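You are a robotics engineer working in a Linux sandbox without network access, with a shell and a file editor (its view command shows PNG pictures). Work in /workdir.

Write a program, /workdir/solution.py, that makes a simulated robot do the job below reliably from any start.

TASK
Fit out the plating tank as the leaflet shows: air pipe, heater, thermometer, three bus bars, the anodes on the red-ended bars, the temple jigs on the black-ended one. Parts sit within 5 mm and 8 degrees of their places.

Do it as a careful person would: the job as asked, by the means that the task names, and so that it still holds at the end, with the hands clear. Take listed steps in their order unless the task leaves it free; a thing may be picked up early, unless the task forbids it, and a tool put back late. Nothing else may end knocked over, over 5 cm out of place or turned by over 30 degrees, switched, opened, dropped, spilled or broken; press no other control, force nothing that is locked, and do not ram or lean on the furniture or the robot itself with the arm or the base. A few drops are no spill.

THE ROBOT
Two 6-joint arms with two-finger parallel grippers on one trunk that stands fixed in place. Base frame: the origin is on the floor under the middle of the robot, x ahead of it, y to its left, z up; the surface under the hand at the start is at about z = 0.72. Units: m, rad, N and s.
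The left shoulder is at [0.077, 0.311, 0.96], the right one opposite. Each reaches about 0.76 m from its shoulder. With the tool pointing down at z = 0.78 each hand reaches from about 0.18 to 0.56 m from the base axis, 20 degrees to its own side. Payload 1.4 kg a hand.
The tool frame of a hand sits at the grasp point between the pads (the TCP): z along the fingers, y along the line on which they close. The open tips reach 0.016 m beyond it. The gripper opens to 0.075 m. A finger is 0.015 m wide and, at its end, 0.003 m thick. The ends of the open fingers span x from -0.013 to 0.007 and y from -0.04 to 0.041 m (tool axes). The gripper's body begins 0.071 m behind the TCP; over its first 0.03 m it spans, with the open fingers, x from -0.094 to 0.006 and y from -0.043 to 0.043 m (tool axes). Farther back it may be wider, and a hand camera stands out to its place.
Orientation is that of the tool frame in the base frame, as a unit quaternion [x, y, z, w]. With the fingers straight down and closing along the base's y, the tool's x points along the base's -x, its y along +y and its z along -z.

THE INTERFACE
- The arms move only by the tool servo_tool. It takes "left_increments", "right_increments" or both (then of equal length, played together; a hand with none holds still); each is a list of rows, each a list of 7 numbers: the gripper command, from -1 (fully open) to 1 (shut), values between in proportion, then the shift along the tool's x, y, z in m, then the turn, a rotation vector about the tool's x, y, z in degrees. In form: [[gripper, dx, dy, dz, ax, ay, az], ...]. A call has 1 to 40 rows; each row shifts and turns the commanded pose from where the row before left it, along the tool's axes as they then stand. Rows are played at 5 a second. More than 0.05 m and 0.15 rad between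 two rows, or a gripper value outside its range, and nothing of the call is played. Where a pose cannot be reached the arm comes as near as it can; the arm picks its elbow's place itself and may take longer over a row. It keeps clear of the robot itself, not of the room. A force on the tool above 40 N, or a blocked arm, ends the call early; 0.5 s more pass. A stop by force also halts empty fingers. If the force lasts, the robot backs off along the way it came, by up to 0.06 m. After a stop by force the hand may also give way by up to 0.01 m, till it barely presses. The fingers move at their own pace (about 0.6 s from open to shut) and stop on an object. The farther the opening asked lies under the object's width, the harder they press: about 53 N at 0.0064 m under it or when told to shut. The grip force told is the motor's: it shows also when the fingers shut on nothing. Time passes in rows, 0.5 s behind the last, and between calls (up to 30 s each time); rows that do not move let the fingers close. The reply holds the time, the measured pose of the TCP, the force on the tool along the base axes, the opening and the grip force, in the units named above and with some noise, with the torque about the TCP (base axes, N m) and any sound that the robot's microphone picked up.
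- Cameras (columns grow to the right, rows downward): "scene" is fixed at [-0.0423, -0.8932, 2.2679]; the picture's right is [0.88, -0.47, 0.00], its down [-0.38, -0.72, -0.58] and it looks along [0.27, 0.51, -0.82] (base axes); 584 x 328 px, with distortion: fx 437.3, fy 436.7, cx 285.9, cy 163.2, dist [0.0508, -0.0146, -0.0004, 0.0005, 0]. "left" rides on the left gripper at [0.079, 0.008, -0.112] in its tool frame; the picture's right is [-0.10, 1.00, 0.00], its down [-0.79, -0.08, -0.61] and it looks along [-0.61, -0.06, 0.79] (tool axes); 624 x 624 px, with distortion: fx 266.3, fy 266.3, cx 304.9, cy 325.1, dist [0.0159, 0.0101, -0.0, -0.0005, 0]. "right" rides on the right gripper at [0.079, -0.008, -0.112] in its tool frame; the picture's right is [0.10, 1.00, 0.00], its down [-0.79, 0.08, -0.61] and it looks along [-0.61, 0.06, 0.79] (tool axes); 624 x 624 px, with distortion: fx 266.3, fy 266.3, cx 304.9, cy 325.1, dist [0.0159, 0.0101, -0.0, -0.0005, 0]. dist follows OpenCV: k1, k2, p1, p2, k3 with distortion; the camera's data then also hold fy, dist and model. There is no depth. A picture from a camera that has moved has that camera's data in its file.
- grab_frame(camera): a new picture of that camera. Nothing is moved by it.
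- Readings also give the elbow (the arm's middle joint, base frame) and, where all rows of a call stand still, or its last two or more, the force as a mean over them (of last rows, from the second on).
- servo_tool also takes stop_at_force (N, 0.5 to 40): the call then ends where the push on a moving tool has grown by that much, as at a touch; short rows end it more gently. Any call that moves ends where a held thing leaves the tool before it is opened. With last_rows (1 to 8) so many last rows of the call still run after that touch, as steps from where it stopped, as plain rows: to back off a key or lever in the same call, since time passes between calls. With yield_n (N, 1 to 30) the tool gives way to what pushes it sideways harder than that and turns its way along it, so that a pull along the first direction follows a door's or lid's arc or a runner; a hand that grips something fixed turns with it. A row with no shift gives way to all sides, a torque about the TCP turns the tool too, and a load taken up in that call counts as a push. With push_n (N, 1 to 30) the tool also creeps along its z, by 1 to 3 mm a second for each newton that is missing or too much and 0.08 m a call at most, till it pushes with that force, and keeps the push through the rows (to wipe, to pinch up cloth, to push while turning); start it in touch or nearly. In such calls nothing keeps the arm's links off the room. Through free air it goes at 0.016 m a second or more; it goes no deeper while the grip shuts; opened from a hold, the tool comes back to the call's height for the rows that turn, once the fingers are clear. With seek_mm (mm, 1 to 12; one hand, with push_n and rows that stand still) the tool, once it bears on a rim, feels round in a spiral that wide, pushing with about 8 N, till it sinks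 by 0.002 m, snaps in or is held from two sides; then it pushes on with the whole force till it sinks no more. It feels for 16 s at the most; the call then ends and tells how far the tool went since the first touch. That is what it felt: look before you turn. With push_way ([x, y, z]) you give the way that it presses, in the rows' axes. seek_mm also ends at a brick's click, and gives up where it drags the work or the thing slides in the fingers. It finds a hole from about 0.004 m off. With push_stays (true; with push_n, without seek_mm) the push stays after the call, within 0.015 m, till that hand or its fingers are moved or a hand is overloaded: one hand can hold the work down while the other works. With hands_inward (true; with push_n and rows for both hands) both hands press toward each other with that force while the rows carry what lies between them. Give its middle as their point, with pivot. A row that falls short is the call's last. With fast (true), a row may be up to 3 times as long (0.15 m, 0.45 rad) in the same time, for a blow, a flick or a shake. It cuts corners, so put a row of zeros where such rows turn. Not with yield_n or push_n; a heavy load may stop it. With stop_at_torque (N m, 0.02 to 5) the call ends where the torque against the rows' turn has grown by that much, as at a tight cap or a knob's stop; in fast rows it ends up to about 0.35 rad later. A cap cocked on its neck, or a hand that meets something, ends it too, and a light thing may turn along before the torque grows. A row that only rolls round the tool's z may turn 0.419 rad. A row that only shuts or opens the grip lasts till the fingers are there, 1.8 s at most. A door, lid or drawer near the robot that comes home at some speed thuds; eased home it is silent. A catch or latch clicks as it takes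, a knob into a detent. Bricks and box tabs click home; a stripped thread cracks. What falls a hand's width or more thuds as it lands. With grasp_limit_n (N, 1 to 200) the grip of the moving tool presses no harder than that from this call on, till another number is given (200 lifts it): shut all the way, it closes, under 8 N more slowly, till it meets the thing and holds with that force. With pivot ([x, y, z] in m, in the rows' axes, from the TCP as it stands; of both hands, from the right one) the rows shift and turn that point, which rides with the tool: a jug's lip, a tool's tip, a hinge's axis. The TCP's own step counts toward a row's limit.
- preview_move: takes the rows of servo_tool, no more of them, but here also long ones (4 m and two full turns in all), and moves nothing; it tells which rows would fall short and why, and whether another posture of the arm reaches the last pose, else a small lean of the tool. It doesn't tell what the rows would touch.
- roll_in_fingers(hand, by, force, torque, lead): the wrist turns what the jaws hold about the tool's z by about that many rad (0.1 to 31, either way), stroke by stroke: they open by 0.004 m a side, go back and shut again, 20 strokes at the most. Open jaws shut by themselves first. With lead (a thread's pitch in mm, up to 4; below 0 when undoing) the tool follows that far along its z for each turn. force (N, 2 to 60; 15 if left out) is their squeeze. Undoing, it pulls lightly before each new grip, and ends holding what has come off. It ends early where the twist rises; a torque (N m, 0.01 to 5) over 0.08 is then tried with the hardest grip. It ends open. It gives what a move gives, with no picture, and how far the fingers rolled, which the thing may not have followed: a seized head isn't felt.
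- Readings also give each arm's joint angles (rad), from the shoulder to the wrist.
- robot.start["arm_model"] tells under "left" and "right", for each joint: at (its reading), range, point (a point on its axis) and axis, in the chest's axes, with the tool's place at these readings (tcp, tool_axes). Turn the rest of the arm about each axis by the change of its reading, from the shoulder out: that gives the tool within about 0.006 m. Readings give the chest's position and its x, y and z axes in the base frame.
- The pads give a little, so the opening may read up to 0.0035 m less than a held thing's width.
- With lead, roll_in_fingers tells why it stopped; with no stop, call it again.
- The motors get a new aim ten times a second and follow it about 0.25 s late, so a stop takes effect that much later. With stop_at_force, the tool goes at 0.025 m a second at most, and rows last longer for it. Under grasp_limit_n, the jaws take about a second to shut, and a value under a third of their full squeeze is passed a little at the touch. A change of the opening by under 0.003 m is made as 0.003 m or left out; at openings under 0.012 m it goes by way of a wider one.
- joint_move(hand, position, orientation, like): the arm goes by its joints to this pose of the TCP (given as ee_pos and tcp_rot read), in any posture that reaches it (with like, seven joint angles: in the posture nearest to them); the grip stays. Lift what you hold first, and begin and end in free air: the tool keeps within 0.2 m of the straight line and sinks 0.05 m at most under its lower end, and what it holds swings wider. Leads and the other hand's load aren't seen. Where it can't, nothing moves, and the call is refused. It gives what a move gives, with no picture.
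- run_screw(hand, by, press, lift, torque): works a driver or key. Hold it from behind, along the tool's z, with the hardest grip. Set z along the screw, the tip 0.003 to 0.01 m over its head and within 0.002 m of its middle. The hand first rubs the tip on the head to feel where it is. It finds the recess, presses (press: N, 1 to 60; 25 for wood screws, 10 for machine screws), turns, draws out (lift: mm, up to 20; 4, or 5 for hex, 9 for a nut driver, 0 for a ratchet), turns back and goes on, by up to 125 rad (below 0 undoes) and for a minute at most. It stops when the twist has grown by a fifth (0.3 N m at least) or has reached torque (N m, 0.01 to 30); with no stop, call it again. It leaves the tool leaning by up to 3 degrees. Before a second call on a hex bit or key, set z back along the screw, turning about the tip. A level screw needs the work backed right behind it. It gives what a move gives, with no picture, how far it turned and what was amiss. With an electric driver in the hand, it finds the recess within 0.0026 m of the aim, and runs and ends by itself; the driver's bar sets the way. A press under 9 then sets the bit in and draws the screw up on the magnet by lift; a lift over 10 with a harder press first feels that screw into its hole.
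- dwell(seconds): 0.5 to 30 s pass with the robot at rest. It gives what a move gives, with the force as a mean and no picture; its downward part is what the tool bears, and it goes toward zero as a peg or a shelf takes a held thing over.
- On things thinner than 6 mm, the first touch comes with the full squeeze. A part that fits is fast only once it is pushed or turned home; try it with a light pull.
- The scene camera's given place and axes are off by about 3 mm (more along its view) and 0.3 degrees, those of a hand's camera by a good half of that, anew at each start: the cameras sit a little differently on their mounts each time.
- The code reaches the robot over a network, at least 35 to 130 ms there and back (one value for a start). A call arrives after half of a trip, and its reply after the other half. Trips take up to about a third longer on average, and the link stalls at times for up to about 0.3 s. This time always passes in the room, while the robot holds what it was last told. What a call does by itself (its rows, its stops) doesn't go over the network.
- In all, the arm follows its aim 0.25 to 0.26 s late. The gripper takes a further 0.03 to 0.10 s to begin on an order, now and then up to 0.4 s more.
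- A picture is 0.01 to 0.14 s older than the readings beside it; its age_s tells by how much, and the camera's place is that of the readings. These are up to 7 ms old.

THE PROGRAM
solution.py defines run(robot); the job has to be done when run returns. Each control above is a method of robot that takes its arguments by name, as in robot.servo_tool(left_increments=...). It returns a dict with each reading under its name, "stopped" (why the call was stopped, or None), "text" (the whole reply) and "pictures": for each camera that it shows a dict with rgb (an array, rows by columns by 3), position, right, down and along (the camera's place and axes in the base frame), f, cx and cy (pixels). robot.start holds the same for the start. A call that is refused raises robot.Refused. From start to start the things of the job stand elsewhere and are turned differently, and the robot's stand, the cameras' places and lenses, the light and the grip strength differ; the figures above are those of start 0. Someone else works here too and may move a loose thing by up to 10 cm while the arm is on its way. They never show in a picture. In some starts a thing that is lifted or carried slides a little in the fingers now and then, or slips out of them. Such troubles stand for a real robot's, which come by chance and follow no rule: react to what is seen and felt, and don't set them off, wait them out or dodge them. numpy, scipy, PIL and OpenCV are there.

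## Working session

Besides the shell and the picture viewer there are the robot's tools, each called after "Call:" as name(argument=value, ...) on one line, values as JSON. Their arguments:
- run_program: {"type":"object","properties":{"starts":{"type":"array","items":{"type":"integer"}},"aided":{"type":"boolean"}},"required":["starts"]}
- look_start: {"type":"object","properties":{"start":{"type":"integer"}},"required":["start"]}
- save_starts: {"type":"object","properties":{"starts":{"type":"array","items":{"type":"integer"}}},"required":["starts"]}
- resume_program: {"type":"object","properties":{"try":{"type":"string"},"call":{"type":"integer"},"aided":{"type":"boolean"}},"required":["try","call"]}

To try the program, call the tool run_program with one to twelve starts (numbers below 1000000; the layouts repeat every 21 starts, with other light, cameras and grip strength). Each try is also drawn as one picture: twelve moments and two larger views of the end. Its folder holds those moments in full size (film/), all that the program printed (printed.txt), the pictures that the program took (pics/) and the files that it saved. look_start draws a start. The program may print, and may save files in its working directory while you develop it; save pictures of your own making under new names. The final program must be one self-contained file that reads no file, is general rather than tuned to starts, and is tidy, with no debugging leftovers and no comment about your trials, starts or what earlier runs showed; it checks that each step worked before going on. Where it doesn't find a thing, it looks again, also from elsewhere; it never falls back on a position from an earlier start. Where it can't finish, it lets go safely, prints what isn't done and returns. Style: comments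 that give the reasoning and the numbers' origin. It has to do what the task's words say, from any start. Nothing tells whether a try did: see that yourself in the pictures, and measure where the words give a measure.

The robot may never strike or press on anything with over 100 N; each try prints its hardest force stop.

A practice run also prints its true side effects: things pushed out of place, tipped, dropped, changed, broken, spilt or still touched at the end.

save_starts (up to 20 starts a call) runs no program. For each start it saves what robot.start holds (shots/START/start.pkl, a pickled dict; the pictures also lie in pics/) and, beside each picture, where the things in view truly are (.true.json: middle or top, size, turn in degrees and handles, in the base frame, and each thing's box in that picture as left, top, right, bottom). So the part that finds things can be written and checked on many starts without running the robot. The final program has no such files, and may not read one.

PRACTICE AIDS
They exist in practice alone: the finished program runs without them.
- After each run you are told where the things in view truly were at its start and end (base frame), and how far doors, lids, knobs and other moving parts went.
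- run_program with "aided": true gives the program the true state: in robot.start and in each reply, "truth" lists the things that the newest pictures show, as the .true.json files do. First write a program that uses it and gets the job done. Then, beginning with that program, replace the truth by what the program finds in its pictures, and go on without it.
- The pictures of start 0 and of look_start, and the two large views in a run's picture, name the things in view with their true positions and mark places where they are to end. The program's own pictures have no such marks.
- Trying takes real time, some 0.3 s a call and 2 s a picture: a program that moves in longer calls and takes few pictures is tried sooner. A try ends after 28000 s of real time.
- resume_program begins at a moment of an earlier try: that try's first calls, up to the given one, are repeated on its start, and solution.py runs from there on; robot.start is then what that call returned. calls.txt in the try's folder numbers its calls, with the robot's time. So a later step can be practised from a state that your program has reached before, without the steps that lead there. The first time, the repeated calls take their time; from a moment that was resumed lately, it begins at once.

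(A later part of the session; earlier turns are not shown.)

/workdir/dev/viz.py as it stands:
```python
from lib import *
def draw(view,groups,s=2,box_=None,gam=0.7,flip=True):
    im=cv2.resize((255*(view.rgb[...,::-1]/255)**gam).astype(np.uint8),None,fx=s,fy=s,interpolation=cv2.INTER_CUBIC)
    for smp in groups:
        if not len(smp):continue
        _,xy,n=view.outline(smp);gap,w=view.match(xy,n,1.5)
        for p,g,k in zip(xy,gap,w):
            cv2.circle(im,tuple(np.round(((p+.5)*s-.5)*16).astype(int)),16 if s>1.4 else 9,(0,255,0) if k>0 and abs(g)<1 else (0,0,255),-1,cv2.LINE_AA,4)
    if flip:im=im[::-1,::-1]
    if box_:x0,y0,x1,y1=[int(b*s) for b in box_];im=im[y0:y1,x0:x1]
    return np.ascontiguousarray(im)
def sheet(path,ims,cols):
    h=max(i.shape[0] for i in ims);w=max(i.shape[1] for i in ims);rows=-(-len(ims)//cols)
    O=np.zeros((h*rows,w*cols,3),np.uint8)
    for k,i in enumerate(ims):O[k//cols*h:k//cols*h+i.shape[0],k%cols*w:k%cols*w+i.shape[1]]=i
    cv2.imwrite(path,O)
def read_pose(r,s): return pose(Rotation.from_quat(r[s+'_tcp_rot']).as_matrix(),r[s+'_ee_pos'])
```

```bash
cd /workdir; cat src/60_scene.py; for f in dev/x_drop2.py dev/x_early.py dev/x_hooks.py dev/x_run.py; do echo "#### $f"; cat $f; done
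```

```text
# ------------------------------------------------------------ what stands where

ANYWHERE = slack(150, 150, 0.3, 0.1, 0.1, 30)
ASTRAY = slack(6, 6, 6, 8, 5, 5)  # a part that has missed its seat
FEWEST_SAMPLES = 20
# A thing that is where the fit puts it shows about 0.75 of its edges. Chance gives 0.25,
# and a fit that has slid along the thing's own long edges up to 0.6.
SEEN, SURE = 0.45, 0.62


class Thing(Frame):
    def __init__(self, table, name, shape):
        super().__init__(table.belief, table, np.eye(4), ANYWHERE)
        self.name, self.shape, self.lost = name, shape, True

    @property
    def located(self):
        return not self.lost and self.parent.located


class Part(Thing):
    """A thing that the hands move. Its home is where it is kept beforehand, its seat where it last rested."""

    def __init__(self, table, name, shape, home=None):
        super().__init__(table, name, shape)
        self.kind, self.home, self.seat = KINDS[name], home, None
        if home:
            self.rest_in(home)

    def rest_in(self, seat):
        self.assume(seat.fixture, seat.local @ turn("x", self.kind.hang), self.kind.play)
        self.seat, self.lost = seat, False

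    def sits_in(self, seat):
        """The task allows 5 mm and 8 degrees; some of that is kept back for errors of measurement.

        Each end is judged by itself: a bar that is perched on one wall is 6 mm high there."""
        resting, ends = seat.pose @ turn("x", self.kind.hang), self.kind.tips * [1, 1, 0]
        along, across, up = np.abs(apply(inv(resting) @ self.pose, ends) - ends).max(0) / MM
        return (self.located and self.parent is seat.fixture and along < 4.5 and np.hypot(across, up) < 3.5
                and angle_between(self.pose, resting) < 7)


class Seat:
    """A place for a part on a fixture, in mm from the fixture's origin or from another one."""

    def __init__(self, fixture, u, v, z, origin=np.eye(4)):
        self.fixture, self.u, self.v, self.z, self.origin = fixture, u, v, z, origin

    @property
    def local(self):
        return self.origin @ shift(self.u, self.v, self.z)

    @property
    def pose(self):
        return self.fixture.pose @ self.local


class BarSeat(Seat):
    """A hook's place on a bus bar in the tank. The bar has some play in its notches."""

    def __init__(self, tank, bar, u):
        super().__init__(tank, u, 0, 125.7)
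        self.bar = bar

    @property
    def local(self):
        u, v, _ = apply(self.bar.value, (self.u * MM, 0, 7.7 * MM)) / MM
        return shift((u + self.u) / 2, v, self.z)


class Scene:
    """The things on the table, and the means to find and measure them in pictures."""

    def __init__(self, belief, arms):
        self.belief, self.arms = belief, arms
        self.table = table = Frame(belief, None, np.eye(4), np.zeros(6))
        self.tank = Thing(table, "tank", TANK)
        self.anode_stand = Part(table, "anode stand", ANODE_STAND)
        self.jig_stand = Part(table, "jig stand", JIG_STAND)
        self.holder = Thing(table, "heater holder", HOLDER)
        self.rest = Thing(table, "bar rest", BAR_REST)
        self.pipe = Part(table, "air pipe", PIPE)
        self.heater = Part(table, "heater", HEATER, Seat(self.holder, -25, 0, 103.7))
        self.thermometer = Part(table, "thermometer", THERMOMETER, Seat(self.holder, 25, 0, 103.7))
        self.bars = [Part(table, "bus bar", BAR, Seat(self.rest, 0, v, 20)) for v in (30, 0, -30)]
        self.anodes = [Part(table, "anode", ANODE, Seat(self.anode_stand, u, v, 117.7))
                       for v in (-35, 35) for u in (37, -37)]
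        self.jigs = [Part(table, "jig", JIG, Seat(self.jig_stand, 0, v, 117.7)) for v in (-35, 35)]
        self.fixtures = [self.tank, self.anode_stand, self.jig_stand, self.holder, self.rest]
        self.things = [frame for frame in belief.frames if isinstance(frame, Thing)]

    def load_of(self, fixture):
        return [t for t in self.things if t.parent is fixture and not t.lost]

    def shapes(self, without=()):
        return [(t.shape, t.pose) for t in self.things if t.located and t not in without]

    def jostle(self, fixture):
        """Nothing is screwed down: a touch may shift a fixture a little, and its load within its play."""
        if fixture is not self.table:
            fixture.loosen(slack(0.6, 0.6, 0, 0, 0, 0.3))
            for part in self.load_of(fixture):
                part.loosen(0.25 * part.kind.play)

    def take(self, arm, part, skew):
        """The closing pads square a part up and centre it. That also tells where the camera sits on the hand."""
        fixture, part.value = part.parent, part.value @ turn("x", skew)
        part.hand_to(arm.hand)
        part.loosen(slack(0.5, 3, 0.5, 1.5, 1, 1.5), inv(part.value))
        across, point = part.value[1, :3], part.kind.point
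        J = np.r_[across, np.cross(point, across)][None] @ part.relative_to(arm.hand)
        self.belief.update(J, self.belief.spread(J), -apply(part.value, point)[1:2], (0.3 * MM) ** 2)
        arm.held, arm.first_hold = part, part.value
        self.jostle(fixture)

    def leave(self, arm, seat):
        self.jostle(seat.fixture)
        arm.held.rest_in(seat)
        arm.held = None
        arm.links.shake(size=2)

    # -- measuring

    def edges(self, view, camera, things):
        """For each of these things, the edge samples that the camera should see."""
        view.pose = camera.pose
        shapes, arms = {t: (t.shape, t.pose) for t in self.things if t.located}, [arm.shapes() for arm in self.arms]
        return {t: view.visible([(t.shape, t.pose)], sum(arms, [shapes[o] for o in shapes if o is not t]))
                for t in things}

    def hits(self, view, camera, things):
        return view.hits(np.vstack(list(self.edges(view, camera, things).values())))

    def support(self, view, camera, things):
        """The share of their edges that the picture shows; 0 if too few are in sight to tell."""
        hits = self.hits(view, camera, things)
        return hits.mean() if len(hits) >= FEWEST_SAMPLES else 0.0

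    def agreement(self, view, camera):
        """How many more edge samples of the whole scene the picture shows than chance would.

        Taken over everything, a thing gains nothing by borrowing the edges of what it hides."""
        return (self.hits(view, camera, [t for t in self.things if t.located]) - 0.35).sum()

    def spread(self, camera, things):
        """How the things' poses against the camera hang on the belief's errors, and their covariance.

        The added slack stands for the errors of the models themselves."""
        J = np.vstack([t.relative_to(camera) for t in things])
        return J, self.belief.spread(J) + np.diag(np.tile(slack(0.15, 0.15, 0.15, 0.07, 0.07, 0.07), len(things)) ** 2)

    def in_sight(self, view, camera, things):
        """Those of the things that show, the best seen first; their samples; their poses."""
        groups = self.edges(view, camera, things)
        things = sorted((t for t in things if len(groups[t]) >= FEWEST_SAMPLES), key=lambda t: -len(groups[t]))
        return things, [groups[t] for t in things], np.array([t.pose for t in things])

    def observe(self, view, camera, things, within=np.inf):
        """Fit the things to a picture, all at once, and correct the belief by those that fit."""
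        things, groups, frames = self.in_sight(view, camera, things)
        if not things:
            return
        # First guesses move them all as one, since it is the camera that is least sure.
        before, (J, spread) = self.belief.save(), self.spread(camera, things)
        fits = [view.fit(groups, frames, spread, spread[:, :6] @ np.linalg.solve(spread[:6, :6], guess), scale)
                for guess, scale in view.fine_guesses(np.vstack(groups), frames[0], spread[:6, :6], within)]
        x, _, groups = max(fits, key=lambda fit: view.hits(np.vstack(fit[2])).mean()
                           - 0.003 * fit[0] @ np.linalg.solve(spread, fit[0]))
        # From there other edges may be in sight, so the fit that counts starts afresh.
        # It is repeated without any thing that then proves doubtful.
        trusted = [t for t, samples in zip(things, groups) if view.hits(samples).mean() > SEEN - 0.1]
        while trusted:
            rows = np.repeat([t in trusted for t in things], 6)
            self.belief.update(J[rows], spread[rows][:, rows], x[rows], spread[rows][:, rows])
            shown, groups, frames = self.in_sight(view, camera, trusted)
            if shown:
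                J_there, spread_there = self.spread(camera, shown)
                more, narrowed, groups = view.fit(groups, frames, spread_there, np.zeros(len(J_there)), 1)
                shown = [t for t, samples in zip(shown, groups) if view.hits(samples).mean() > SEEN]
            if len(shown) == len(trusted):
                self.belief.update(J_there, spread_there, more, narrowed)
                return
            self.belief.restore(before)
            trusted = shown

    def observe_loose(self, view, camera, part, likely, unlikely):
        """Measure a part that has most likely kept its place. False if it should show and does not.

        likely and unlikely are (change to the belief, share of the part's edges that it has to
        win): a freer fit always wins some from grain and model errors. The unlikely change
        is tried only if the part's fit is poor without it."""
        def outcome(change, share):
            self.belief.restore(before)
            change()
            self.observe(view, camera, [part])
            merit = self.agreement(view, camera) - share * (count + 100)
            return merit, self.hits(view, camera, [part]), self.belief.save()

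        before, count = self.belief.save(), len(self.hits(view, camera, [part]))
        if count < 2 * FEWEST_SAMPLES:  # it is behind something
            return True
        best = max((outcome(*option) for option in [(lambda: None, 0), *likely]), key=lambda result: result[0])
        if best[1].sum() < SURE * len(best[1]):
            best = max(best, outcome(*unlikely), key=lambda result: result[0])
        self.belief.restore(best[2])
        return best[1].sum() > (SEEN - 0.1) * len(best[1])

    def observe_resting(self, view, camera, part):
        """Distant pictures may have led the fit astray, so it is also tried afresh from the seat."""
        return self.observe_loose(view, camera, part, [(lambda: part.rest_in(part.seat), 0.02)],
                                  (lambda: part.loosen(ASTRAY), 0.1))

    def observe_held(self, view, arm):
        """A part that slips sinks between the pads; one that touches something swings about them."""
        part, tool = arm.held, inv(arm.held.value)
        likely = [(lambda: part.loosen(slack(0.5, 0.5, 9, 1, 1, 0.3), pose(p=tool[:3, 3])), 0.07),
                  (lambda: part.loosen(slack(0.7, 0.1, 0.7, 0.3, 4, 0.3), tool), 0.06)]
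        return self.observe_loose(view, arm.camera, part, likely,
                                  (lambda: part.loosen(slack(7, 0.2, 7, 1, 8, 1), tool), 0.13))

    def tell_bars_apart(self, view, camera):
        """The bar with the least red end caps is the black one."""
        caps = np.array([(s * x, 0, 9.4) for s in (-1, 1) for x in range(140, 157, 4)]) * MM
        blinds = self.shapes(self.bars) + [s for arm in self.arms for s in arm.shapes()]
        view.pose = camera.pose
        colours = [view.colours(apply(bar.pose, caps), blinds) for bar in self.bars]
        if min(map(len, colours)) >= 4:
            redness = [np.median(c[:, 0] / c.sum(1)) for c in colours]
            if sorted(redness)[1] > min(redness) + 0.1:
                for bar, value in zip(self.bars, redness):
                    bar.shape = BLACK_BAR if value == min(redness) else RED_BAR

    def anchor(self, view, camera, without):
        """Measure all that is in sight, and follow what was moved.

        Returns, for the things on the table that show well, the share of their edges that were found."""
        self.observe(view, camera, [t for t in self.things if t.located and t not in without])
        supports = {}
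        for thing in self.load_of(self.table):
            hits = self.hits(view, camera, [thing] + self.load_of(thing))
            if len(hits) > 3 * FEWEST_SAMPLES:
                supports[thing] = self.follow(view, camera, thing, hits.mean())
        return supports

    # -- finding

    def follow(self, view, camera, thing, support):
        """If its fit is doubtful, take a clearly better one nearby or up to 10 cm away."""
        needed, last = max(SEEN, support) + 0.1, thing.pose
        around = [last @ shift(x, y) for x in (-80, 0, 80) for y in (-80, 0, 80)]
        for seeds, cell in (([last], slack(12, 12, 0.1, 0.1, 0.1, 4)), (around, slack(24, 24, 0.1, 0.1, 0.1, 12))):
            if support < SURE:
                support = self.search(view, camera, thing, seeds, cell, max(needed, support + 0.02)) or support
        return support

    def search(self, view, camera, thing, seeds, cell, needed):
        """Look for a thing standing on the table, in cells of this spread round the seed poses.

        Returns the share of its edges that were found, or None if that is less than needed."""
        before, was_lost, group = self.belief.save(), thing.lost, [thing] + self.load_of(thing)
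        view.pose = camera.pose
        others = self.shapes(group)
        blinds = others + [s for arm in self.arms for s in arm.shapes()]
        layout = [(t.shape, inv(thing.pose) @ t.pose) for t in group]
        candidates = []
        for seed in seeds:
            if not view.inside(view.project(apply(seed, thing.shape.corners))).any():
                continue
            samples = view.visible([(shape, seed @ M) for shape, M in layout], blinds)
            if len(samples) > 3 * FEWEST_SAMPLES:
                guesses = view.guesses(samples, seed, np.diag(cell ** 2), 2 if len(seeds) > 1 else 5, 1500)
                candidates += [(score * len(samples) ** 0.25, seed @ screw(x)) for score, x, _ in guesses]
        tried, best = [], (0, before)
        for _, M in sorted(candidates, key=lambda candidate: -candidate[0]):
            if len(tried) == 6 or best[0] > 0.75:
                break
            if any(distance(M, other) < 8 * MM and angle_between(M, other) < 6 for other in tried):
                continue
            if clearance([(thing.shape, M)], others) < -8 * MM:
                continue
            tried.append(M)
            thing.assume(self.table, on_table(*M[:2, 3], yaw_of(M)), ANYWHERE)
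            thing.lost = False
            self.observe(view, camera, group, within=5)
            # A few edges that peep out from behind something else prove little.
            hits = self.hits(view, camera, group)
            alone = len(view.visible([(t.shape, t.pose) for t in group]))
            support = hits.sum() / max(len(hits), 0.6 * alone, 4 * FEWEST_SAMPLES)
            best = max(best, (support, self.belief.save()), key=lambda result: result[0])
            self.belief.restore(before)
        found = best[0] >= needed
        self.belief.restore(best[1] if found else before)
        thing.lost = was_lost and not found
        if found and isinstance(thing, Part):
            thing.seat = Seat(self.table, 0, 0, 0, thing.value)
        return best[0] if found else None

    def search_table(self, view, camera, thing):
        """Anywhere within reach, turned up to 50 degrees either way from facing the robot."""
        seeds = [on_table(x, y, yaw) for x in (0.36, 0.48, 0.6) for y in np.arange(-0.54, 0.45, 0.12)
                 for yaw in (-123, -90, -57)]
        view.pose = camera.pose
        seeds = [M for M in seeds if view.inside(view.project(apply(M, [thing.shape.centre])))[0]]
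        support = self.search(view, camera, thing, seeds, slack(36, 36, 0.1, 0.1, 0.1, 10), 0.5)
        if support and support < 0.75:
            self.search(view, camera, thing, [thing.pose], slack(12, 12, 0.1, 0.1, 0.1, 4), support + 0.03)

    def search_seats(self, view, camera, part, seats):
        """Look for a lost part in or near these seats."""
        before, last = self.belief.save(), part.seat
        best = self.agreement(view, camera) + 15, before, None
        for seat, sigmas in itertools.product(seats, (2 * part.kind.play, ASTRAY, 2 * ASTRAY)):
            part.rest_in(seat)
            part.loosen(sigmas)
            self.observe(view, camera, [part])
            agreement = self.agreement(view, camera)
            if agreement > best[0] and self.support(view, camera, [part]) > SEEN + 0.1:
                best = agreement + 10, self.belief.save(), seat
            self.belief.restore(before)
        self.belief.restore(best[1])
        part.seat, part.lost = best[2] or last, best[2] is None
#### dev/x_drop2.py
import sys
class _D:at=None;count=collections.Counter();rng=None;mode=None;arm=None;info=None;known=[]
def _take(sc,r,arm,part,skew):
    _D.at=None
    if part.name in _D.mode and _D.count[part]<_D.mode[part.name]:
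        lo,hi={'air pipe':(5,50),'heater':(16,50),'thermometer':(16,50),'bus bar':(5,42),'anode':(8,56),'jig':(8,60)}[part.name]
        _D.at=_D.clock+_D.rng.uniform(lo,hi);_D.arm=arm
_wrap(Scene,'take',_take)
def _leave(sc,*a):_D.at=None
_wrap(Scene,'leave',before=_leave)
_get=Recorder.__getattr__
def _getattr(s,name):
    f=_get(s,name)
    def call(**k):
        arm=_D.arm
        if name=='servo_tool' and _D.at and arm.held and arm.grip==1 and arm.side+'_increments' in k:
            rows=[list(r) for r in k[arm.side+'_increments']];i=max(0,int((_D.at-_D.clock)/0.2))
            if i<len(rows)+3 and len(rows)<36:
                i=min(i,len(rows)-1);p=arm.held
                while len(rows)<i+5:rows.append([1.,0,0,0,0,0,0])
                for r in rows[i:i+2]:r[0]=1-(p.kind.width+7)/37.5
                k=dict(k);k[arm.side+'_increments']=rows;_D.at=None;_D.count[p]+=1
                ref=_S.seat if _S.seat and (len(rows)<7 or i>len(rows)/2) else p.seat
                _D.info=(p,'%s n%d row %d/%d %s%s'%(p.name,s.n,i,len(rows),'to' if ref is _S.seat else 'from',_f((inv(ref.pose)@p.pose)[:3,3]/MM,0)),ref.pose)
                _log('%d DROP %s'%(s.n,_D.info[1]))
        r=f(**k);_D.clock=r.get('clock',getattr(_D,'clock',0))
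        return r
    return call
Recorder.__getattr__=_getattr
_find=Job.find_part
def _seen(s,r,*a):_D.seen=getattr(_D,'seen',[])+list(s.left.robot.last.get('truth',[]))
_wrap(Job,'look',_seen)
def _fp(s,step):
    _D.seen=[];_log('%d HUNT %d'%(_n(),s.belief.frames.index(step.part)))
    try:_find(s,step)
    finally:
        if _D.info and _D.info[0] is step.part:
            p,txt,ref=_D.info;_D.info=None
            T=_D.seen+s.left.robot.grab_frame(camera='scene').get('truth',[])
            known=[apply(t.pose,t.shape.centre) for t in s.scene.things if t.located and t.name==p.name and t is not p]+_D.known
            T=[t for t in T if p.name in t['name'] and 'stand' not in t['name'] and 'holder' not in t['name'] and all(np.linalg.norm(k-t['centre'])>.008 for k in known)]
            c=apply(ref,p.shape.centre);t=min(T,key=lambda t:np.linalg.norm(c-t['centre'])) if T else None
            if t and p.lost:_D.known=_D.known+[np.array(t['centre'])]
            _log('%d FELL'%_n(),txt,'->',t and _f(ref[:3,:3].T@(t['centre']-c)/MM,0)+' yaw %d tilt %d z %.3f'%(t['yaw']-yaw_of(ref),t['tilt'],t['centre'][2]),
                 'LOST' if p.lost else 'found err '+(_f((t['centre']-apply(p.pose,p.shape.centre))/MM,0) if t else '?')+' tilt %.0f'%np.degrees(np.arccos(p.pose[2,2].clip(-1,1))))
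Job.find_part=_fp
_install=Job.install
def _inst(s,step):
    if getattr(step.part,'gone',False):return
    try:_install(s,step)
    except Stuck as e:
        _log('%d GONE %s: %s'%(_n(),step.name,e));step.part.gone=True
        if s.busy.held:s.let_go(s.busy)
        step.part.lost=step.part.lost or not 'over' in str(e)
        if step.part.name=='bus bar' and 'anode' in _D.mode:raise
Job.install=_inst
def _fit(s):
    st=s.left.robot.start;seed=int(abs(st['right_ee_pos'][0])*1e5)+int(st['pictures']['left']['f']*100)
    _D.rng=np.random.default_rng(seed);_D.mode=_MODE
    s.survey();steps=s.steps()
    for step in steps[:_LAST]:s.install(step)
Job.fit_out=_fit
#### dev/x_early.py
_MODE={'air pipe':2,'heater':2,'thermometer':2,'bus bar':2};_LAST=6
#### dev/x_hooks.py
_MODE={'anode':2,'jig':2};_LAST=12
#### dev/x_run.py
_run=run
def _score(robot):
    T=robot.grab_frame(camera='scene').get('truth')
    if not T:return
    j=_S.job;tank=[t for t in T if t['name']=='plating tank'][0]
    M=on_table(*tank['centre'][:2],yaw_of(j.scene.tank.pose));out=[];worst=0
    for st in j.steps():
        p=st.part;L=st.seat.local
        if isinstance(st.seat,BarSeat):L=shift(st.seat.u,round(L[1,3]/.048)*48,125.7)
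        c=apply(L@turn('x',p.kind.hang),p.shape.centre-[0,0,.003*(p.name in('heater','thermometer'))])
        C=[t for t in T if p.name in t['name'] and 'holder' not in t['name'] and 'stand' not in t['name']]
        if not C:out.append(st.name+' ?');continue
        t=min(C,key=lambda t:np.linalg.norm(apply(inv(M),t['centre'])-c));e=(apply(inv(M),t['centre'])-c)/MM
        dy=(t['yaw']-tank['yaw']+90)%180-90;worst=max(worst,np.linalg.norm(e))
        out.append('%s%s y%d t%d'%(st.name,_f(e),dy,t['tilt']))
    _log('SCORE',' | '.join(out))
    S0={t['name']:t for t in robot.start.get('truth',[])}
    mv=['%s %.0f/%d'%(t['name'][:5],1e3*np.linalg.norm(np.subtract(t['centre'],S0[t['name']]['centre'])),t['yaw']-S0[t['name']]['yaw']) for t in T if t['name'] in S0 and t['name'] in('plating tank','anode stand','jig stand','heater holder','bar rest')]
    print('worst %.1f mm; moved '%worst+', '.join(mv)+'; calls %d'%_n())
def run(robot):
    try:
        R=Recorder(robot);_run(R);_log('END');_score(R)
    except (Exception,SystemExit):print('CRASH '+_tb.format_exc()[-500:])
```

Call:
run_program(starts=[66,70,76,43], aided=true)

```text
start 66: the program ran to its end; ended at 931 s after 530 calls; force stops 0; side effects: none; picture: runs/024_start66/film.png
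truly, at the start (base frame, m): plating tank middle [0.543, -0.065, 0.779], turned -96.0 degrees; air pipe middle [0.363, -0.406, 0.797], turned -94.0 degrees; rod heater middle [0.397, 0.26, 0.799], turned -78.0 degrees; stem thermometer middle [0.408, 0.211, 0.795], turned -78.0 degrees; red-ended bus bar middle [0.383, -0.074, 0.74], turned -90.0 degrees; black-ended bus bar middle [0.353, -0.074, 0.74], turned -90.0 degrees; red-ended bus bar middle [0.413, -0.074, 0.74], turned -90.0 degrees; nickel anode middle [0.553, 0.256, 0.805], turned -126.0 degrees; nickel anode middle [0.509, 0.196, 0.805], turned -126.0 degrees; nickel anode middle [0.61, 0.215, 0.805], turned -126.0 degrees; nickel anode middle [0.566, 0.155, 0.805], turned -126.0 degrees; temple jig middle [0.485, -0.297, 0.805], turned -94.0 degrees; temple jig middle [0.555, -0.302, 0.805], turned -94.0 degrees; bar rest middle [0.383, -0.074, 0.729], turned -90.0 degrees; heater holder middle [0.402, 0.235, 0.772], turned -78.0 degrees; jig stand middle [0.521, -0.3, 0.78], turned -94.0 degrees
truly, at the end (base frame, m): plating tank middle [0.543, -0.065, 0.779], turned -96.0 degrees; air pipe middle [0.543, -0.05, 0.805], turned -97.0 degrees; rod heater middle [0.58, 0.042, 0.813], turned -93.0 degrees; stem thermometer middle [0.642, -0.241, 0.729], turned -64.0 degrees; red-ended bus bar middle [0.495, -0.061, 0.838], turned -96.0 degrees; black-ended bus bar middle [0.543, -0.066, 0.838], turned -96.0 degrees; red-ended bus bar middle [0.591, -0.068, 0.838], turned -96.0 degrees; nickel anode middle [0.553, 0.256, 0.805], turned -126.0 degrees; nickel anode middle [0.61, 0.215, 0.805], turned -126.0 degrees; nickel anode middle [0.566, 0.155, 0.805], turned -126.0 degrees; temple jig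 middle [0.475, -0.315, 0.805], turned -95.0 degrees; temple jig middle [0.545, -0.321, 0.805], turned -95.0 degrees; heater holder middle [0.402, 0.235, 0.772], turned -78.0 degrees; jig stand middle [0.511, -0.319, 0.78], turned -95.0 degrees; anode stand middle [0.559, 0.206, 0.78], turned -126.0 degrees
Not done: heater, thermometer, far right anode, far left anode, near right anode, near left anode, right jig, left jig.
worst 315.8 mm; moved plati 0/0, heate 0/0, jig s 21/-1; calls 530

start 70: the program ran to its end; ended at 888 s after 473 calls; force stops 0; side effects: none; picture: runs/024_start70/film.png
truly, at the start (base frame, m): plating tank middle [0.593, -0.086, 0.779], turned -90.0 degrees; air pipe middle [0.43, -0.398, 0.797], turned -91.0 degrees; rod heater middle [0.394, 0.23, 0.799], turned -104.0 degrees; stem thermometer middle [0.382, 0.181, 0.795], turned -104.0 degrees; red-ended bus bar middle [0.383, -0.06, 0.74], turned -101.0 degrees; black-ended bus bar middle [0.354, -0.054, 0.74], turned -101.0 degrees; red-ended bus bar middle [0.412, -0.066, 0.74], turned -101.0 degrees; nickel anode middle [0.503, 0.203, 0.805], turned -93.0 degrees; nickel anode middle [0.499, 0.129, 0.805], turned -93.0 degrees; nickel anode middle [0.573, 0.2, 0.805], turned -93.0 degrees; nickel anode middle [0.569, 0.126, 0.805], turned -93.0 degrees; temple jig middle [0.511, -0.319, 0.805], turned -89.0 degrees; temple jig middle [0.581, -0.317, 0.805], turned -89.0 degrees; bar rest middle [0.383, -0.06, 0.729], turned -101.0 degrees; heater holder middle [0.388, 0.206, 0.772], turned -104.0 degrees; jig stand middle [0.546, -0.318, 0.78], turned -89.0 degrees
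truly, at the end (base frame, m): plating tank middle [0.593, -0.086, 0.779], turned -90.0 degrees; air pipe middle [0.592, -0.07, 0.805], turned -90.0 degrees; rod heater middle [0.618, 0.024, 0.813], turned -90.0 degrees; stem thermometer middle [0.62, -0.197, 0.809], turned -89.0 degrees; red-ended bus bar middle [0.545, -0.085, 0.838], turned -90.0 degrees; black-ended bus bar middle [0.593, -0.082, 0.842], turned -87.0 degrees; red-ended bus bar middle [0.684, -0.085, 0.73], turned -90.0 degrees; nickel anode middle [0.503, 0.203, 0.805], turned -93.0 degrees; nickel anode middle [0.499, 0.129, 0.805], turned -93.0 degrees; nickel anode middle [0.573, 0.2, 0.805], turned -93.0 degrees; nickel anode middle [0.569, 0.126, 0.805], turned -93.0 degrees; temple jig middle [0.501, -0.339, 0.805], turned -89.0 degrees; temple jig middle [0.571, -0.339, 0.805], turned -88.0 degrees; heater holder middle [0.388, 0.205, 0.772], turned -104.0 degrees; jig stand middle [0.536, -0.339, 0.78], turned -89.0 degrees; anode stand middle [0.536, 0.164, 0.78], turned -93.0 degrees
Not done: heater, thermometer, far red bar, black bar, far right anode, far left anode, near right anode, near left anode, right jig, left jig.
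worst 313.8 mm; moved plati 0/0, heate 1/0, jig s 23/0; calls 473

start 76: the program ran to its end; ended at 984 s after 509 calls; force stops 0; side effects: none; picture: runs/024_start76/film.png
truly, at the start (base frame, m): plating tank middle [0.539, -0.075, 0.779], turned -93.0 degrees; air pipe middle [0.385, -0.382, 0.797], turned -82.0 degrees; rod heater middle [0.349, 0.229, 0.799], turned -87.0 degrees; stem thermometer middle [0.352, 0.179, 0.795], turned -87.0 degrees; red-ended bus bar middle [0.373, -0.037, 0.74], turned -95.0 degrees; black-ended bus bar middle [0.343, -0.034, 0.74], turned -95.0 degrees; red-ended bus bar middle [0.403, -0.039, 0.74], turned -95.0 degrees; nickel anode middle [0.502, 0.25, 0.805], turned -69.0 degrees; nickel anode middle [0.529, 0.181, 0.805], turned -69.0 degrees; nickel anode middle [0.567, 0.276, 0.805], turned -69.0 degrees; nickel anode middle [0.594, 0.207, 0.805], turned -69.0 degrees; temple jig middle [0.504, -0.309, 0.805], turned -88.0 degrees; temple jig middle [0.574, -0.308, 0.805], turned -88.0 degrees; bar rest middle [0.373, -0.037, 0.729], turned -95.0 degrees; heater holder middle [0.351, 0.204, 0.772], turned -87.0 degrees; jig stand middle [0.539, -0.309, 0.78], turned -88.0 degrees
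truly, at the end (base frame, m): plating tank middle [0.539, -0.075, 0.779], turned -93.0 degrees; air pipe middle [0.537, -0.06, 0.805], turned -93.0 degrees; rod heater middle [0.57, 0.035, 0.813], turned -93.0 degrees; stem thermometer middle [0.56, -0.187, 0.809], turned -93.0 degrees; red-ended bus bar middle [0.491, -0.073, 0.838], turned -93.0 degrees; black-ended bus bar middle [0.538, -0.074, 0.838], turned -93.0 degrees; red-ended bus bar middle [0.587, -0.079, 0.838], turned -93.0 degrees; nickel anode middle [0.502, 0.25, 0.805], turned -69.0 degrees; nickel anode middle [0.529, 0.181, 0.805], turned -69.0 degrees; nickel anode middle [0.567, 0.276, 0.805], turned -69.0 degrees; nickel anode middle [0.594, 0.207, 0.805], turned -69.0 degrees; temple jig middle [0.49, -0.328, 0.805], turned -89.0 degrees; temple jig middle [0.56, -0.326, 0.805], turned -89.0 degrees; heater holder middle [0.351, 0.204, 0.772], turned -87.0 degrees; jig stand middle [0.525, -0.327, 0.78], turned -89.0 degrees; anode stand middle [0.548, 0.228, 0.78], turned -69.0 degrees
Not done: heater, thermometer, far right anode, far left anode, near right anode, near left anode, right jig, left jig.
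worst 313.3 mm; moved plati 0/0, heate 0/0, jig s 23/-1; calls 509

start 43: the program ran to its end; ended at 1082 s after 532 calls; force stops 0; side effects: none; picture: runs/024_start43/film.png
truly, at the start (base frame, m): plating tank middle [0.555, -0.078, 0.779], turned -79.0 degrees; air pipe middle [0.423, -0.434, 0.797], turned -98.0 degrees; rod heater middle [0.373, 0.205, 0.799], turned -67.0 degrees; stem thermometer middle [0.392, 0.159, 0.795], turned -67.0 degrees; red-ended bus bar middle [0.372, -0.085, 0.74], turned -94.0 degrees; black-ended bus bar middle [0.342, -0.083, 0.74], turned -94.0 degrees; red-ended bus bar middle [0.402, -0.088, 0.74], turned -94.0 degrees; nickel anode middle [0.499, 0.218, 0.805], turned -98.0 degrees; nickel anode middle [0.489, 0.145, 0.805], turned -98.0 degrees; nickel anode middle [0.569, 0.209, 0.805], turned -98.0 degrees; nickel anode middle [0.559, 0.136, 0.805], turned -98.0 degrees; temple jig middle [0.547, -0.343, 0.805], turned -96.0 degrees; temple jig middle [0.617, -0.35, 0.805], turned -96.0 degrees; bar rest middle [0.372, -0.085, 0.729], turned -94.0 degrees; heater holder middle [0.383, 0.182, 0.772], turned -67.0 degrees; jig stand middle [0.582, -0.347, 0.78], turned -96.0 degrees
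truly, at the end (base frame, m): plating tank middle [0.554, -0.078, 0.779], turned -79.0 degrees; air pipe middle [0.55, -0.062, 0.805], turned -79.0 degrees; rod heater middle [0.559, 0.036, 0.813], turned -79.0 degrees; stem thermometer middle [0.602, -0.182, 0.809], turned -82.0 degrees; red-ended bus bar middle [0.507, -0.086, 0.838], turned -79.0 degrees; black-ended bus bar middle [0.555, -0.078, 0.838], turned -79.0 degrees; red-ended bus bar middle [0.623, -0.064, 0.841], turned -78.0 degrees; nickel anode middle [0.499, 0.218, 0.805], turned -98.0 degrees; nickel anode middle [0.489, 0.145, 0.805], turned -98.0 degrees; nickel anode middle [0.569, 0.209, 0.805], turned -98.0 degrees; nickel anode middle [0.559, 0.136, 0.805], turned -98.0 degrees; temple jig middle [0.547, -0.343, 0.805], turned -96.0 degrees; temple jig middle [0.617, -0.35, 0.805], turned -96.0 degrees; heater holder middle [0.383, 0.182, 0.772], turned -67.0 degrees; jig stand middle [0.582, -0.347, 0.78], turned -96.0 degrees; anode stand middle [0.529, 0.177, 0.78], turned -98.0 degrees
Not done: heater, thermometer, far red bar, far right anode, far left anode, near right anode, near left anode, right jig, left jig.
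worst 323.9 mm; moved plati 1/0, heate 0/0, jig s 0/0; calls 532
```

```bash
cd /workdir; for r in 66 70 76 43; do echo "== $r"; grep -E "SAY|FELL|GONE|SCORE" runs/024_start$r/trace.txt | cut -c1-260; done; cat dev/snap.py; cat dev/show.py
```

```text
== 66
76 SAY Trying again: the air pipe has fallen out of the hand.
102 FELL air pipe n68 row 0/5 to[-0 1 61] -> [0 1 -0] yaw 0 tilt 0 z 0.805 found err [1 -0 1] tilt 0
152 SAY Trying again: the heater has fallen out of the hand.
172 FELL heater n145 row 0/5 to[-3 -0 120] -> [1 0 -3] yaw 3 tilt 0 z 0.813 LOST
172 GONE heater: the heater is not to be seen
222 SAY Trying again: the thermometer has fallen out of the hand.
244 FELL thermometer n215 row 0/5 to[1 -2 118] -> [1 17 72] yaw 11 tilt 19 z 0.882 LOST
244 GONE thermometer: the thermometer is not to be seen
325 SAY Trying again: the bus bar has slid in the fingers.
429 SAY Trying again: the bus bar has fallen out of the hand.
457 FELL bus bar n421 row 0/5 to[1 -0 41] -> [1 2 0] yaw 0 tilt 0 z 0.838 found err [1 0 0] tilt 1
501 SAY Trying again: the bus bar has fallen out of the hand.
528 FELL bus bar n496 row 0/5 to[2 -1 51] -> [1 1 0] yaw 0 tilt 0 z 0.838 found err [1 1 -0] tilt 1
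529 SAY Not done: heater, thermometer, far right anode, far left anode, near right anode, near left anode, right jig, left jig.
SCORE air pipe[0.5 0.0 -0.0] y-1 t0 | heater[0.7 -0.6 -0.0] y3 t0 | thermometer[53.5 91.1 -78.2] y32 t84 | far red bar[-2.1 0.0 0.3] y0 t0 | black bar[1.0 0.1 0.3] y0 t0 | near red bar[1.1 -0.2 0.3] y0 t0 | far right anode[-271.2 -48.7 -7.6] y-30 t4 | far left
530 SAY worst 315.8 mm; moved plati 0/0, heate 0/0, jig s 21/-1; calls 530
== 70
57 SAY Trying again: the air pipe has fallen out of the hand.
79 FELL air pipe n52 row 0/5 to[-0 0 132] -> [-1 2 0] yaw 0 tilt 0 z 0.805 found err [1 0 1] tilt 1
137 SAY Trying again: the heater has fallen out of the hand.
157 FELL heater n133 row 0/5 to[-0 -0 95] -> [1 1 -3] yaw 0 tilt 0 z 0.813 found err [-60 75 -42] tilt 103
157 GONE heater: the heater has fallen over
224 SAY Trying again: the thermometer has fallen out of the hand.
234 FELL thermometer n216 row 0/5 to[-1 -1 87] -> [0 1 -1] yaw 0 tilt 0 z 0.809 found err [-78 19 -37] tilt 94
234 GONE thermometer: the thermometer has fallen over
274 SAY Trying again: the bus bar has fallen out of the hand.
300 FELL bus bar n268 row 0/5 to[0 1 48] -> [-1 44 -108] yaw 0 tilt 180 z 0.730 LOST
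300 GONE far red bar: the bus bar is not to be seen
369 SAY Trying again: the bus bar has fallen out of the hand.
393 FELL bus bar n366 row 0/5 to[-3 -14 93] -> [-4 2 4] yaw 2 tilt 90 z 0.842 found err [1 0 -0] tilt 91
393 GONE black bar: the bus bar has fallen over
443 SAY Trying again: the bus bar has fallen out of the hand.
471 FELL bus bar n436 row 0/5 to[-2 -0 44] -> [-2 1 0] yaw 0 tilt 0 z 0.838 found err [1 -0 -0] tilt 3
472 SAY Not done: heater, thermometer, far red bar, black bar, far right anode, far left anode, near right anode, near left anode, right jig, left jig.
SCORE air pipe[-0.6 0.7 -0.0] y0 t0 | heater[1.2 -0.3 -0.0] y0 t0 | thermometer[0.2 0.3 1.8] y1 t0 | far red bar[-4.0 -48.0 4.3] y3 t90 | black bar[-4.0 0.0 4.3] y3 t90 | near red bar[-1.3 0.0 0.3] y0 t0 | far right anode[-265.6 51.2 -7.6] y-3 t4 | far left an
473 SAY worst 313.8 mm; moved plati 0/0, heate 1/0, jig s 23/0; calls 473
== 76
66 SAY Trying again: the air pipe has fallen out of the hand.
88 FELL air pipe n59 row 0/5 to[3 -1 112] -> [-1 -1 -0] yaw 0 tilt 0 z 0.805 found err [0 2 0] tilt 0
157 SAY Trying again: the heater has fallen out of the hand.
177 FELL heater n150 row 0/5 to[1 -0 85] -> [-2 0 -3] yaw 0 tilt 0 z 0.813 LOST
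177 GONE heater: the heater is not to be seen
245 SAY Trying again: the thermometer has fallen out of the hand.
267 FELL thermometer n240 row 0/5 to[-0 2 84] -> [-2 1 -2] yaw 0 tilt 0 z 0.809 LOST
267 GONE thermometer: the thermometer is not to be seen
339 SAY Trying again: the bus bar has fallen out of the hand.
365 FELL bus bar n336 row 0/5 to[4 -9 110] -> [0 -0 0] yaw 0 tilt 0 z 0.838 found err [-0 1 -0] tilt 1
410 SAY Trying again: the bus bar has fallen out of the hand.
436 FELL bus bar n404 row 0/5 to[-2 1 54] -> [-2 -1 0] yaw 0 tilt 0 z 0.838 found err [-1 0 1] tilt 2
481 SAY Trying again: the bus bar has fallen out of the hand.
507 FELL bus bar n475 row 0/5 to[0 -2 54] -> [-1 -0 0] yaw 0 tilt 0 z 0.838 found err [-0 1 0] tilt 0
508 SAY Not done: heater, thermometer, far right anode, far left anode, near right anode, near left anode, right jig, left jig.
SCORE air pipe[0.5 -1.1 -0.0] y0 t0 | heater[-0.3 -0.1 -0.0] y0 t0 | thermometer[-0.1 0.1 1.8] y0 t0 | far red bar[1.8 0.1 0.3] y0 t0 | black bar[-1.0 -1.0 0.3] y0 t0 | near red bar[0.2 -0.0 0.3] y0 t0 | far right anode[-305.3 -69.9 -7.6] y24 t4 | far left ano
509 SAY worst 313.3 mm; moved plati 0/0, heate 0/0, jig s 23/-1; calls 509
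== 43
67 SAY Trying again: the air pipe has fallen out of the hand.
89 FELL air pipe n62 row 0/5 to[0 -0 90] -> [0 -1 -0] yaw 0 tilt 0 z 0.805 found err [-0 -1 1] tilt 0
157 SAY Trying again: the heater has fallen out of the hand.
177 FELL heater n149 row 0/5 to[2 1 92] -> [1 0 -3] yaw 0 tilt 0 z 0.813 LOST
177 GONE heater: the heater is not to be seen
236 SAY Trying again: the thermometer has fallen out of the hand.
246 FELL thermometer n228 row 0/5 to[1 -0 108] -> [1 -1 -2] yaw -3 tilt 0 z 0.809 found err [-90 -69 -42] tilt 87
246 GONE thermometer: the thermometer has fallen over
291 SAY Trying again: the bus bar has fallen out of the hand.
318 FELL bus bar n284 row 0/5 to[0 -3 49] -> [1 21 3] yaw 0 tilt 90 z 0.841 found err [-1 0 0] tilt 94
318 GONE far red bar: the bus bar has fallen over
370 SAY Trying again: the bus bar has fallen out of the hand.
399 FELL bus bar n364 row 0/5 to[-1 0 37] -> [0 1 1] yaw 0 tilt 0 z 0.838 found err [-0 -0 0] tilt 0
436 SAY Trying again: the bus bar has fallen out of the hand.
461 FELL bus bar n433 row 0/5 to[1 -11 97] -> [-2 -12 8] yaw 0 tilt 0 z 0.846 found err [0 0 0] tilt 1
504 SAY Trying again: the bus bar has fallen out of the hand.
530 FELL bus bar n501 row 0/5 to[-1 1 48] -> [-0 -0 0] yaw 0 tilt 0 z 0.838 found err [-0 -0 1] tilt 2
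531 SAY Not done: heater, thermometer, far red bar, far right anode, far left anode, near right anode, near left anode, right jig, left jig.
SCORE air pipe[-1.0 0.9 -0.0] y0 t0 | heater[0.2 1.5 -0.0] y0 t0 | thermometer[0.4 0.5 1.8] y-3 t0 | far red bar[-0.1 22.4 3.3] y1 t90 | black bar[0.2 1.0 0.3] y0 t0 | near red bar[-1.5 0.3 0.3] y0 t0 | far right anode[-258.8 -0.9 -7.6] y-19 t4 | far left anod
532 SAY worst 323.9 mm; moved plati 1/0, heate 0/0, jig s 0/0; calls 532
# Rebuilds the job as it stood before a look of a recorded run.
import sys,pickle;sys.path.insert(0,'/workdir/dev')
from viz import *
import lib
class Run:
    def __init__(s,name):
        s.name=name;f=open('/workdir/runs/%s/log.pkl'%name,'rb');s.start=pickle.load(f);s.calls=[]
        while True:
            try:s.calls.append(pickle.load(f))
            except EOFError:break
        f=open('/workdir/runs/%s/snap.pkl'%name,'rb');s.snaps={}
        while True:
            try:d=pickle.load(f);s.snaps[d['n']]=d
            except EOFError:break
        s.job=Job(s)
    def picture(s,n):
        p=s.calls[n-1][2]['pictures'][s.snaps[n]['side']];return dict(p,rgb=cv2.imdecode(p['rgb'],1))
    def truth(s,n):return s.calls[n-1][2].get('truth',[])
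    def at(s,n,view=True):
        d=s.snaps[n];j=s.job;F=j.belief.frames;j.belief.cov=d['cov']
        for f,(p,v,l) in zip(F,d['frames']):
            f.parent=None if p is None else F[p];f.value=v
            if l is not None:f.lost=l
        for b,k in zip(j.scene.bars,d['bars']):b.shape=[BAR,RED_BAR,BLACK_BAR][k]
        for a,(q,o,h) in zip(j.arms,d['arms']):
            a.links.q=q;a.links._terms=a.links.terms(q);a.opening=o;a.held=None if h is None else F[h]
        arm=j.left if d['side']=='left' else j.right
        if view:j.view=View(s.picture(n))
        return j,arm
    def true_error(s,n,p):
        T=[t for t in s.truth(n) if p.name in t['name']]
        if not T:return None,None
        c=apply(p.pose,p.shape.centre-[0,0,.003*(p.name in('heater','thermometer'))]);t=min(T,key=lambda t:np.linalg.norm(c-t['centre']))
        return (t['centre']-c)/MM,t
def f1(v,k=1):return '['+' '.join('%.*f'%(k,x) for x in v)+']'
def dd(D):return f1(D[:3,3]/MM)+f1(np.degrees(rotvec(D)))
import sys,os,cv2,numpy as np
sys.path.insert(0,'dev')
from viz import sheet
run=sys.argv[1];ns=[a for a in sys.argv[2:] if a.isdigit()]
have=sorted(int(f[:4]) for f in os.listdir('runs/%s/look'%run));ims=[]
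for n in ns:
    n=max(h for h in have if h<=int(n))
    im=cv2.imread('runs/%s/look/%04d.jpg'%(run,n))
    im=im[170:] if 'full' not in sys.argv else im
    cv2.putText(im,str(n),(5,20),0,.6,(255,255,0),2);ims.append(im)
sheet('v/a.png',ims,3)
```

```bash
cd /workdir; cp -r src dev/src_v4; cat dev/ed.py; cat dev/x_trace.py
```

```text
def sub(path,a,b,n=1):
    t=open('/workdir/'+path).read();assert t.count(a)>=1,(path,a);open('/workdir/'+path,'w').write(t.replace(a,b,n))
def cut(path,a,b,new):
    t=open('/workdir/'+path).read();i=t.index(a);j=t.index(b,i) if b else len(t);open('/workdir/'+path,'w').write(t[:i]+new+t[j:])
import os as _os
_T=open('trace.txt','w')
def _log(*a):print(*a,file=_T,flush=True)
def _f(v,k=1):return '['+' '.join('%.*f'%(k,x) for x in v)+']'
def _d(D):return _f(D[:3,3]/MM)+_f(np.degrees(rotvec(D)))
def _draw(view,groups,s=1):
    im=cv2.resize((255*(view.rgb[...,::-1]/255)**.7).astype(np.uint8),None,fx=s,fy=s,interpolation=cv2.INTER_CUBIC)
    for smp in groups:
        if not len(smp):continue
        _,xy,n=view.outline(smp);gap,w=view.match(xy,n,1.5)
        for p,g,k in zip(xy,gap,w):
            cv2.circle(im,tuple(np.round(((p+.5)*s-.5)*16).astype(int)),10,(0,255,0) if k>0 and abs(g)<1 else (0,0,255),-1,cv2.LINE_AA,4)
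    return np.ascontiguousarray(im[::-1,::-1])
class _S:seat=None;part=None;job=None;sup={}
def _wrap(cls,name,after=None,before=None):
    f=getattr(cls,name)
    def g(s,*a,**k):
        if before:before(s,*a,**k)
        r=f(s,*a,**k)
        if after:after(s,r,*a,**k)
        return r
    setattr(cls,name,g)
def _n():return _S.job.left.robot.n
def _play(s,r,commands,*a,**k):
    L=s.robot.last
    _log('    %d %s play%d at'%(_n(),s.side[0],len(commands)),_f(s.read[:3,3]/MM,0),'miss',_f((s.read[:3,3]-s.aim[:3,3])/MM),_f(np.degrees(rotvec(s.read@inv(s.aim)))),
         'trim',_f(s.trim/MM),'F',_f(L[s.side+'_wrist_force'],0),'w %.1f'%s.opening,L['stopped'] or '',L.get('sound','') or '')
_wrap(Arm,'play',_play)
def _look(s,r,arm,*a):
    _S.arm=arm;_S.t=_n()
    _log('  %d LOOK %s'%(_n(),arm.side[0]),' '.join('%s %.2f'%(t.name[:5],v) for t,v in s.supports.items()));_pic()
def _pic():
    s=_S.job;_os.makedirs('look',exist_ok=True)
    cv2.imwrite('look/%04d.jpg'%_n(),_draw(s.view,s.scene.edges(s.view,_S.arm.camera,[t for t in s.scene.things if t.located]).values()))
_wrap(Job,'look',_look)
_SN=open('snap.pkl','wb')
def _snap(a,r):
    j=_S.job;F=j.belief.frames;ix=lambda f:None if f is None else F.index(f)
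    _pk.dump(dict(n=_n(),side=a.side,cov=j.belief.cov,frames=[(ix(f.parent),f.value,getattr(f,'lost',None)) for f in F],
        bars=[(b.shape is RED_BAR)+2*(b.shape is BLACK_BAR) for b in j.scene.bars],arms=[(x.links.q,x.opening,ix(x.held)) for x in j.arms]),_SN);_SN.flush()
_wrap(Arm,'picture',_snap)
def print(*a,file=None,flush=False,_p=print):
    if file:_p(*a,file=file,flush=True)
    else:
        _p('%d SAY'%_n(),*a,file=_T,flush=True)
        if not a[0].startswith('Trying'):_p(*a)
def _loose(sc,r,view,camera,p,*a):
    s=_S.job;arm=_S.arm;_pic()
    txt='      = %s %.2f%s'%(p.name,sc.support(view,camera,[p]),'' if r else ' UNSEEN')
    if not _S.seat and not getattr(_S,'plan',None):txt+=' seat'+_d(inv(p.seat.pose)@p.pose)
    if _S.seat:txt+=' seat'+_d(inv(_S.seat.pose)@p.pose)+' sd'+_f(np.sqrt(np.diag(s.belief.spread(p.relative_to(s.scene.tank))))[:3]/MM)
    if getattr(_S,'plan',None):txt+=' grip'+_d(inv(p.pose)@arm.hand.pose@inv(_S.plan.grip)@pose(p=_S.plan.grip[:3,3])@pose(p=-_S.plan.grip[:3,3]))
    T=[t for t in arm.robot.last.get('truth',[]) if p.name in t['name']]
    if T:
        c=apply(p.pose,p.shape.centre-[0,0,.003*(p.name in('heater','thermometer'))]);t=min(T,key=lambda t:np.linalg.norm(c-t['centre']))
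        txt+=' true'+_f((t['centre']-c)/MM)+' tilt %s'%t['tilt']
    _log(txt)
_wrap(Scene,'observe_loose',_loose)
def _pick(s,part,plan):
    _S.plan=plan;_S.seat=None;z=plan.grip[:3,2]
    _log('%d PICK %s %s az %.0f tilt %.0f lean %d'%(_n(),part.name,plan.arm.side,np.degrees(np.arctan2(z[1],z[0])),np.degrees(np.arccos(-z[2])),plan.lean))
_wrap(Job,'close_on',before=_pick)
def _put(s,plan):_S.seat=plan.seat;_log('%d PUT %s %s u %.0f v %.0f lean %d'%(_n(),plan.arm.held.name,getattr(plan.seat.fixture,'name','table'),*(plan.seat.local[:2,3]/MM),plan.lean))
_wrap(Job,'put',before=_put)
def _init(s,r,*a):_S.job=s
_wrap(Job,'__init__',_init)
def _audit(s,*a):_S.seat=_S.plan=None;_log('%d AUDIT'%_n())
_wrap(Job,'audit',before=_audit)
_wrap(Job,'find_part',lambda s,r,st:_log('%d FOUND'%_n(),st.part.name,_d(inv(st.part.seat.pose)@st.part.pose)),lambda s,st:_log('%d FIND'%_n(),st.name))
_wrap(Job,'find_fixture',before=lambda s,f:_log('%d FIND'%_n(),f.name))
```

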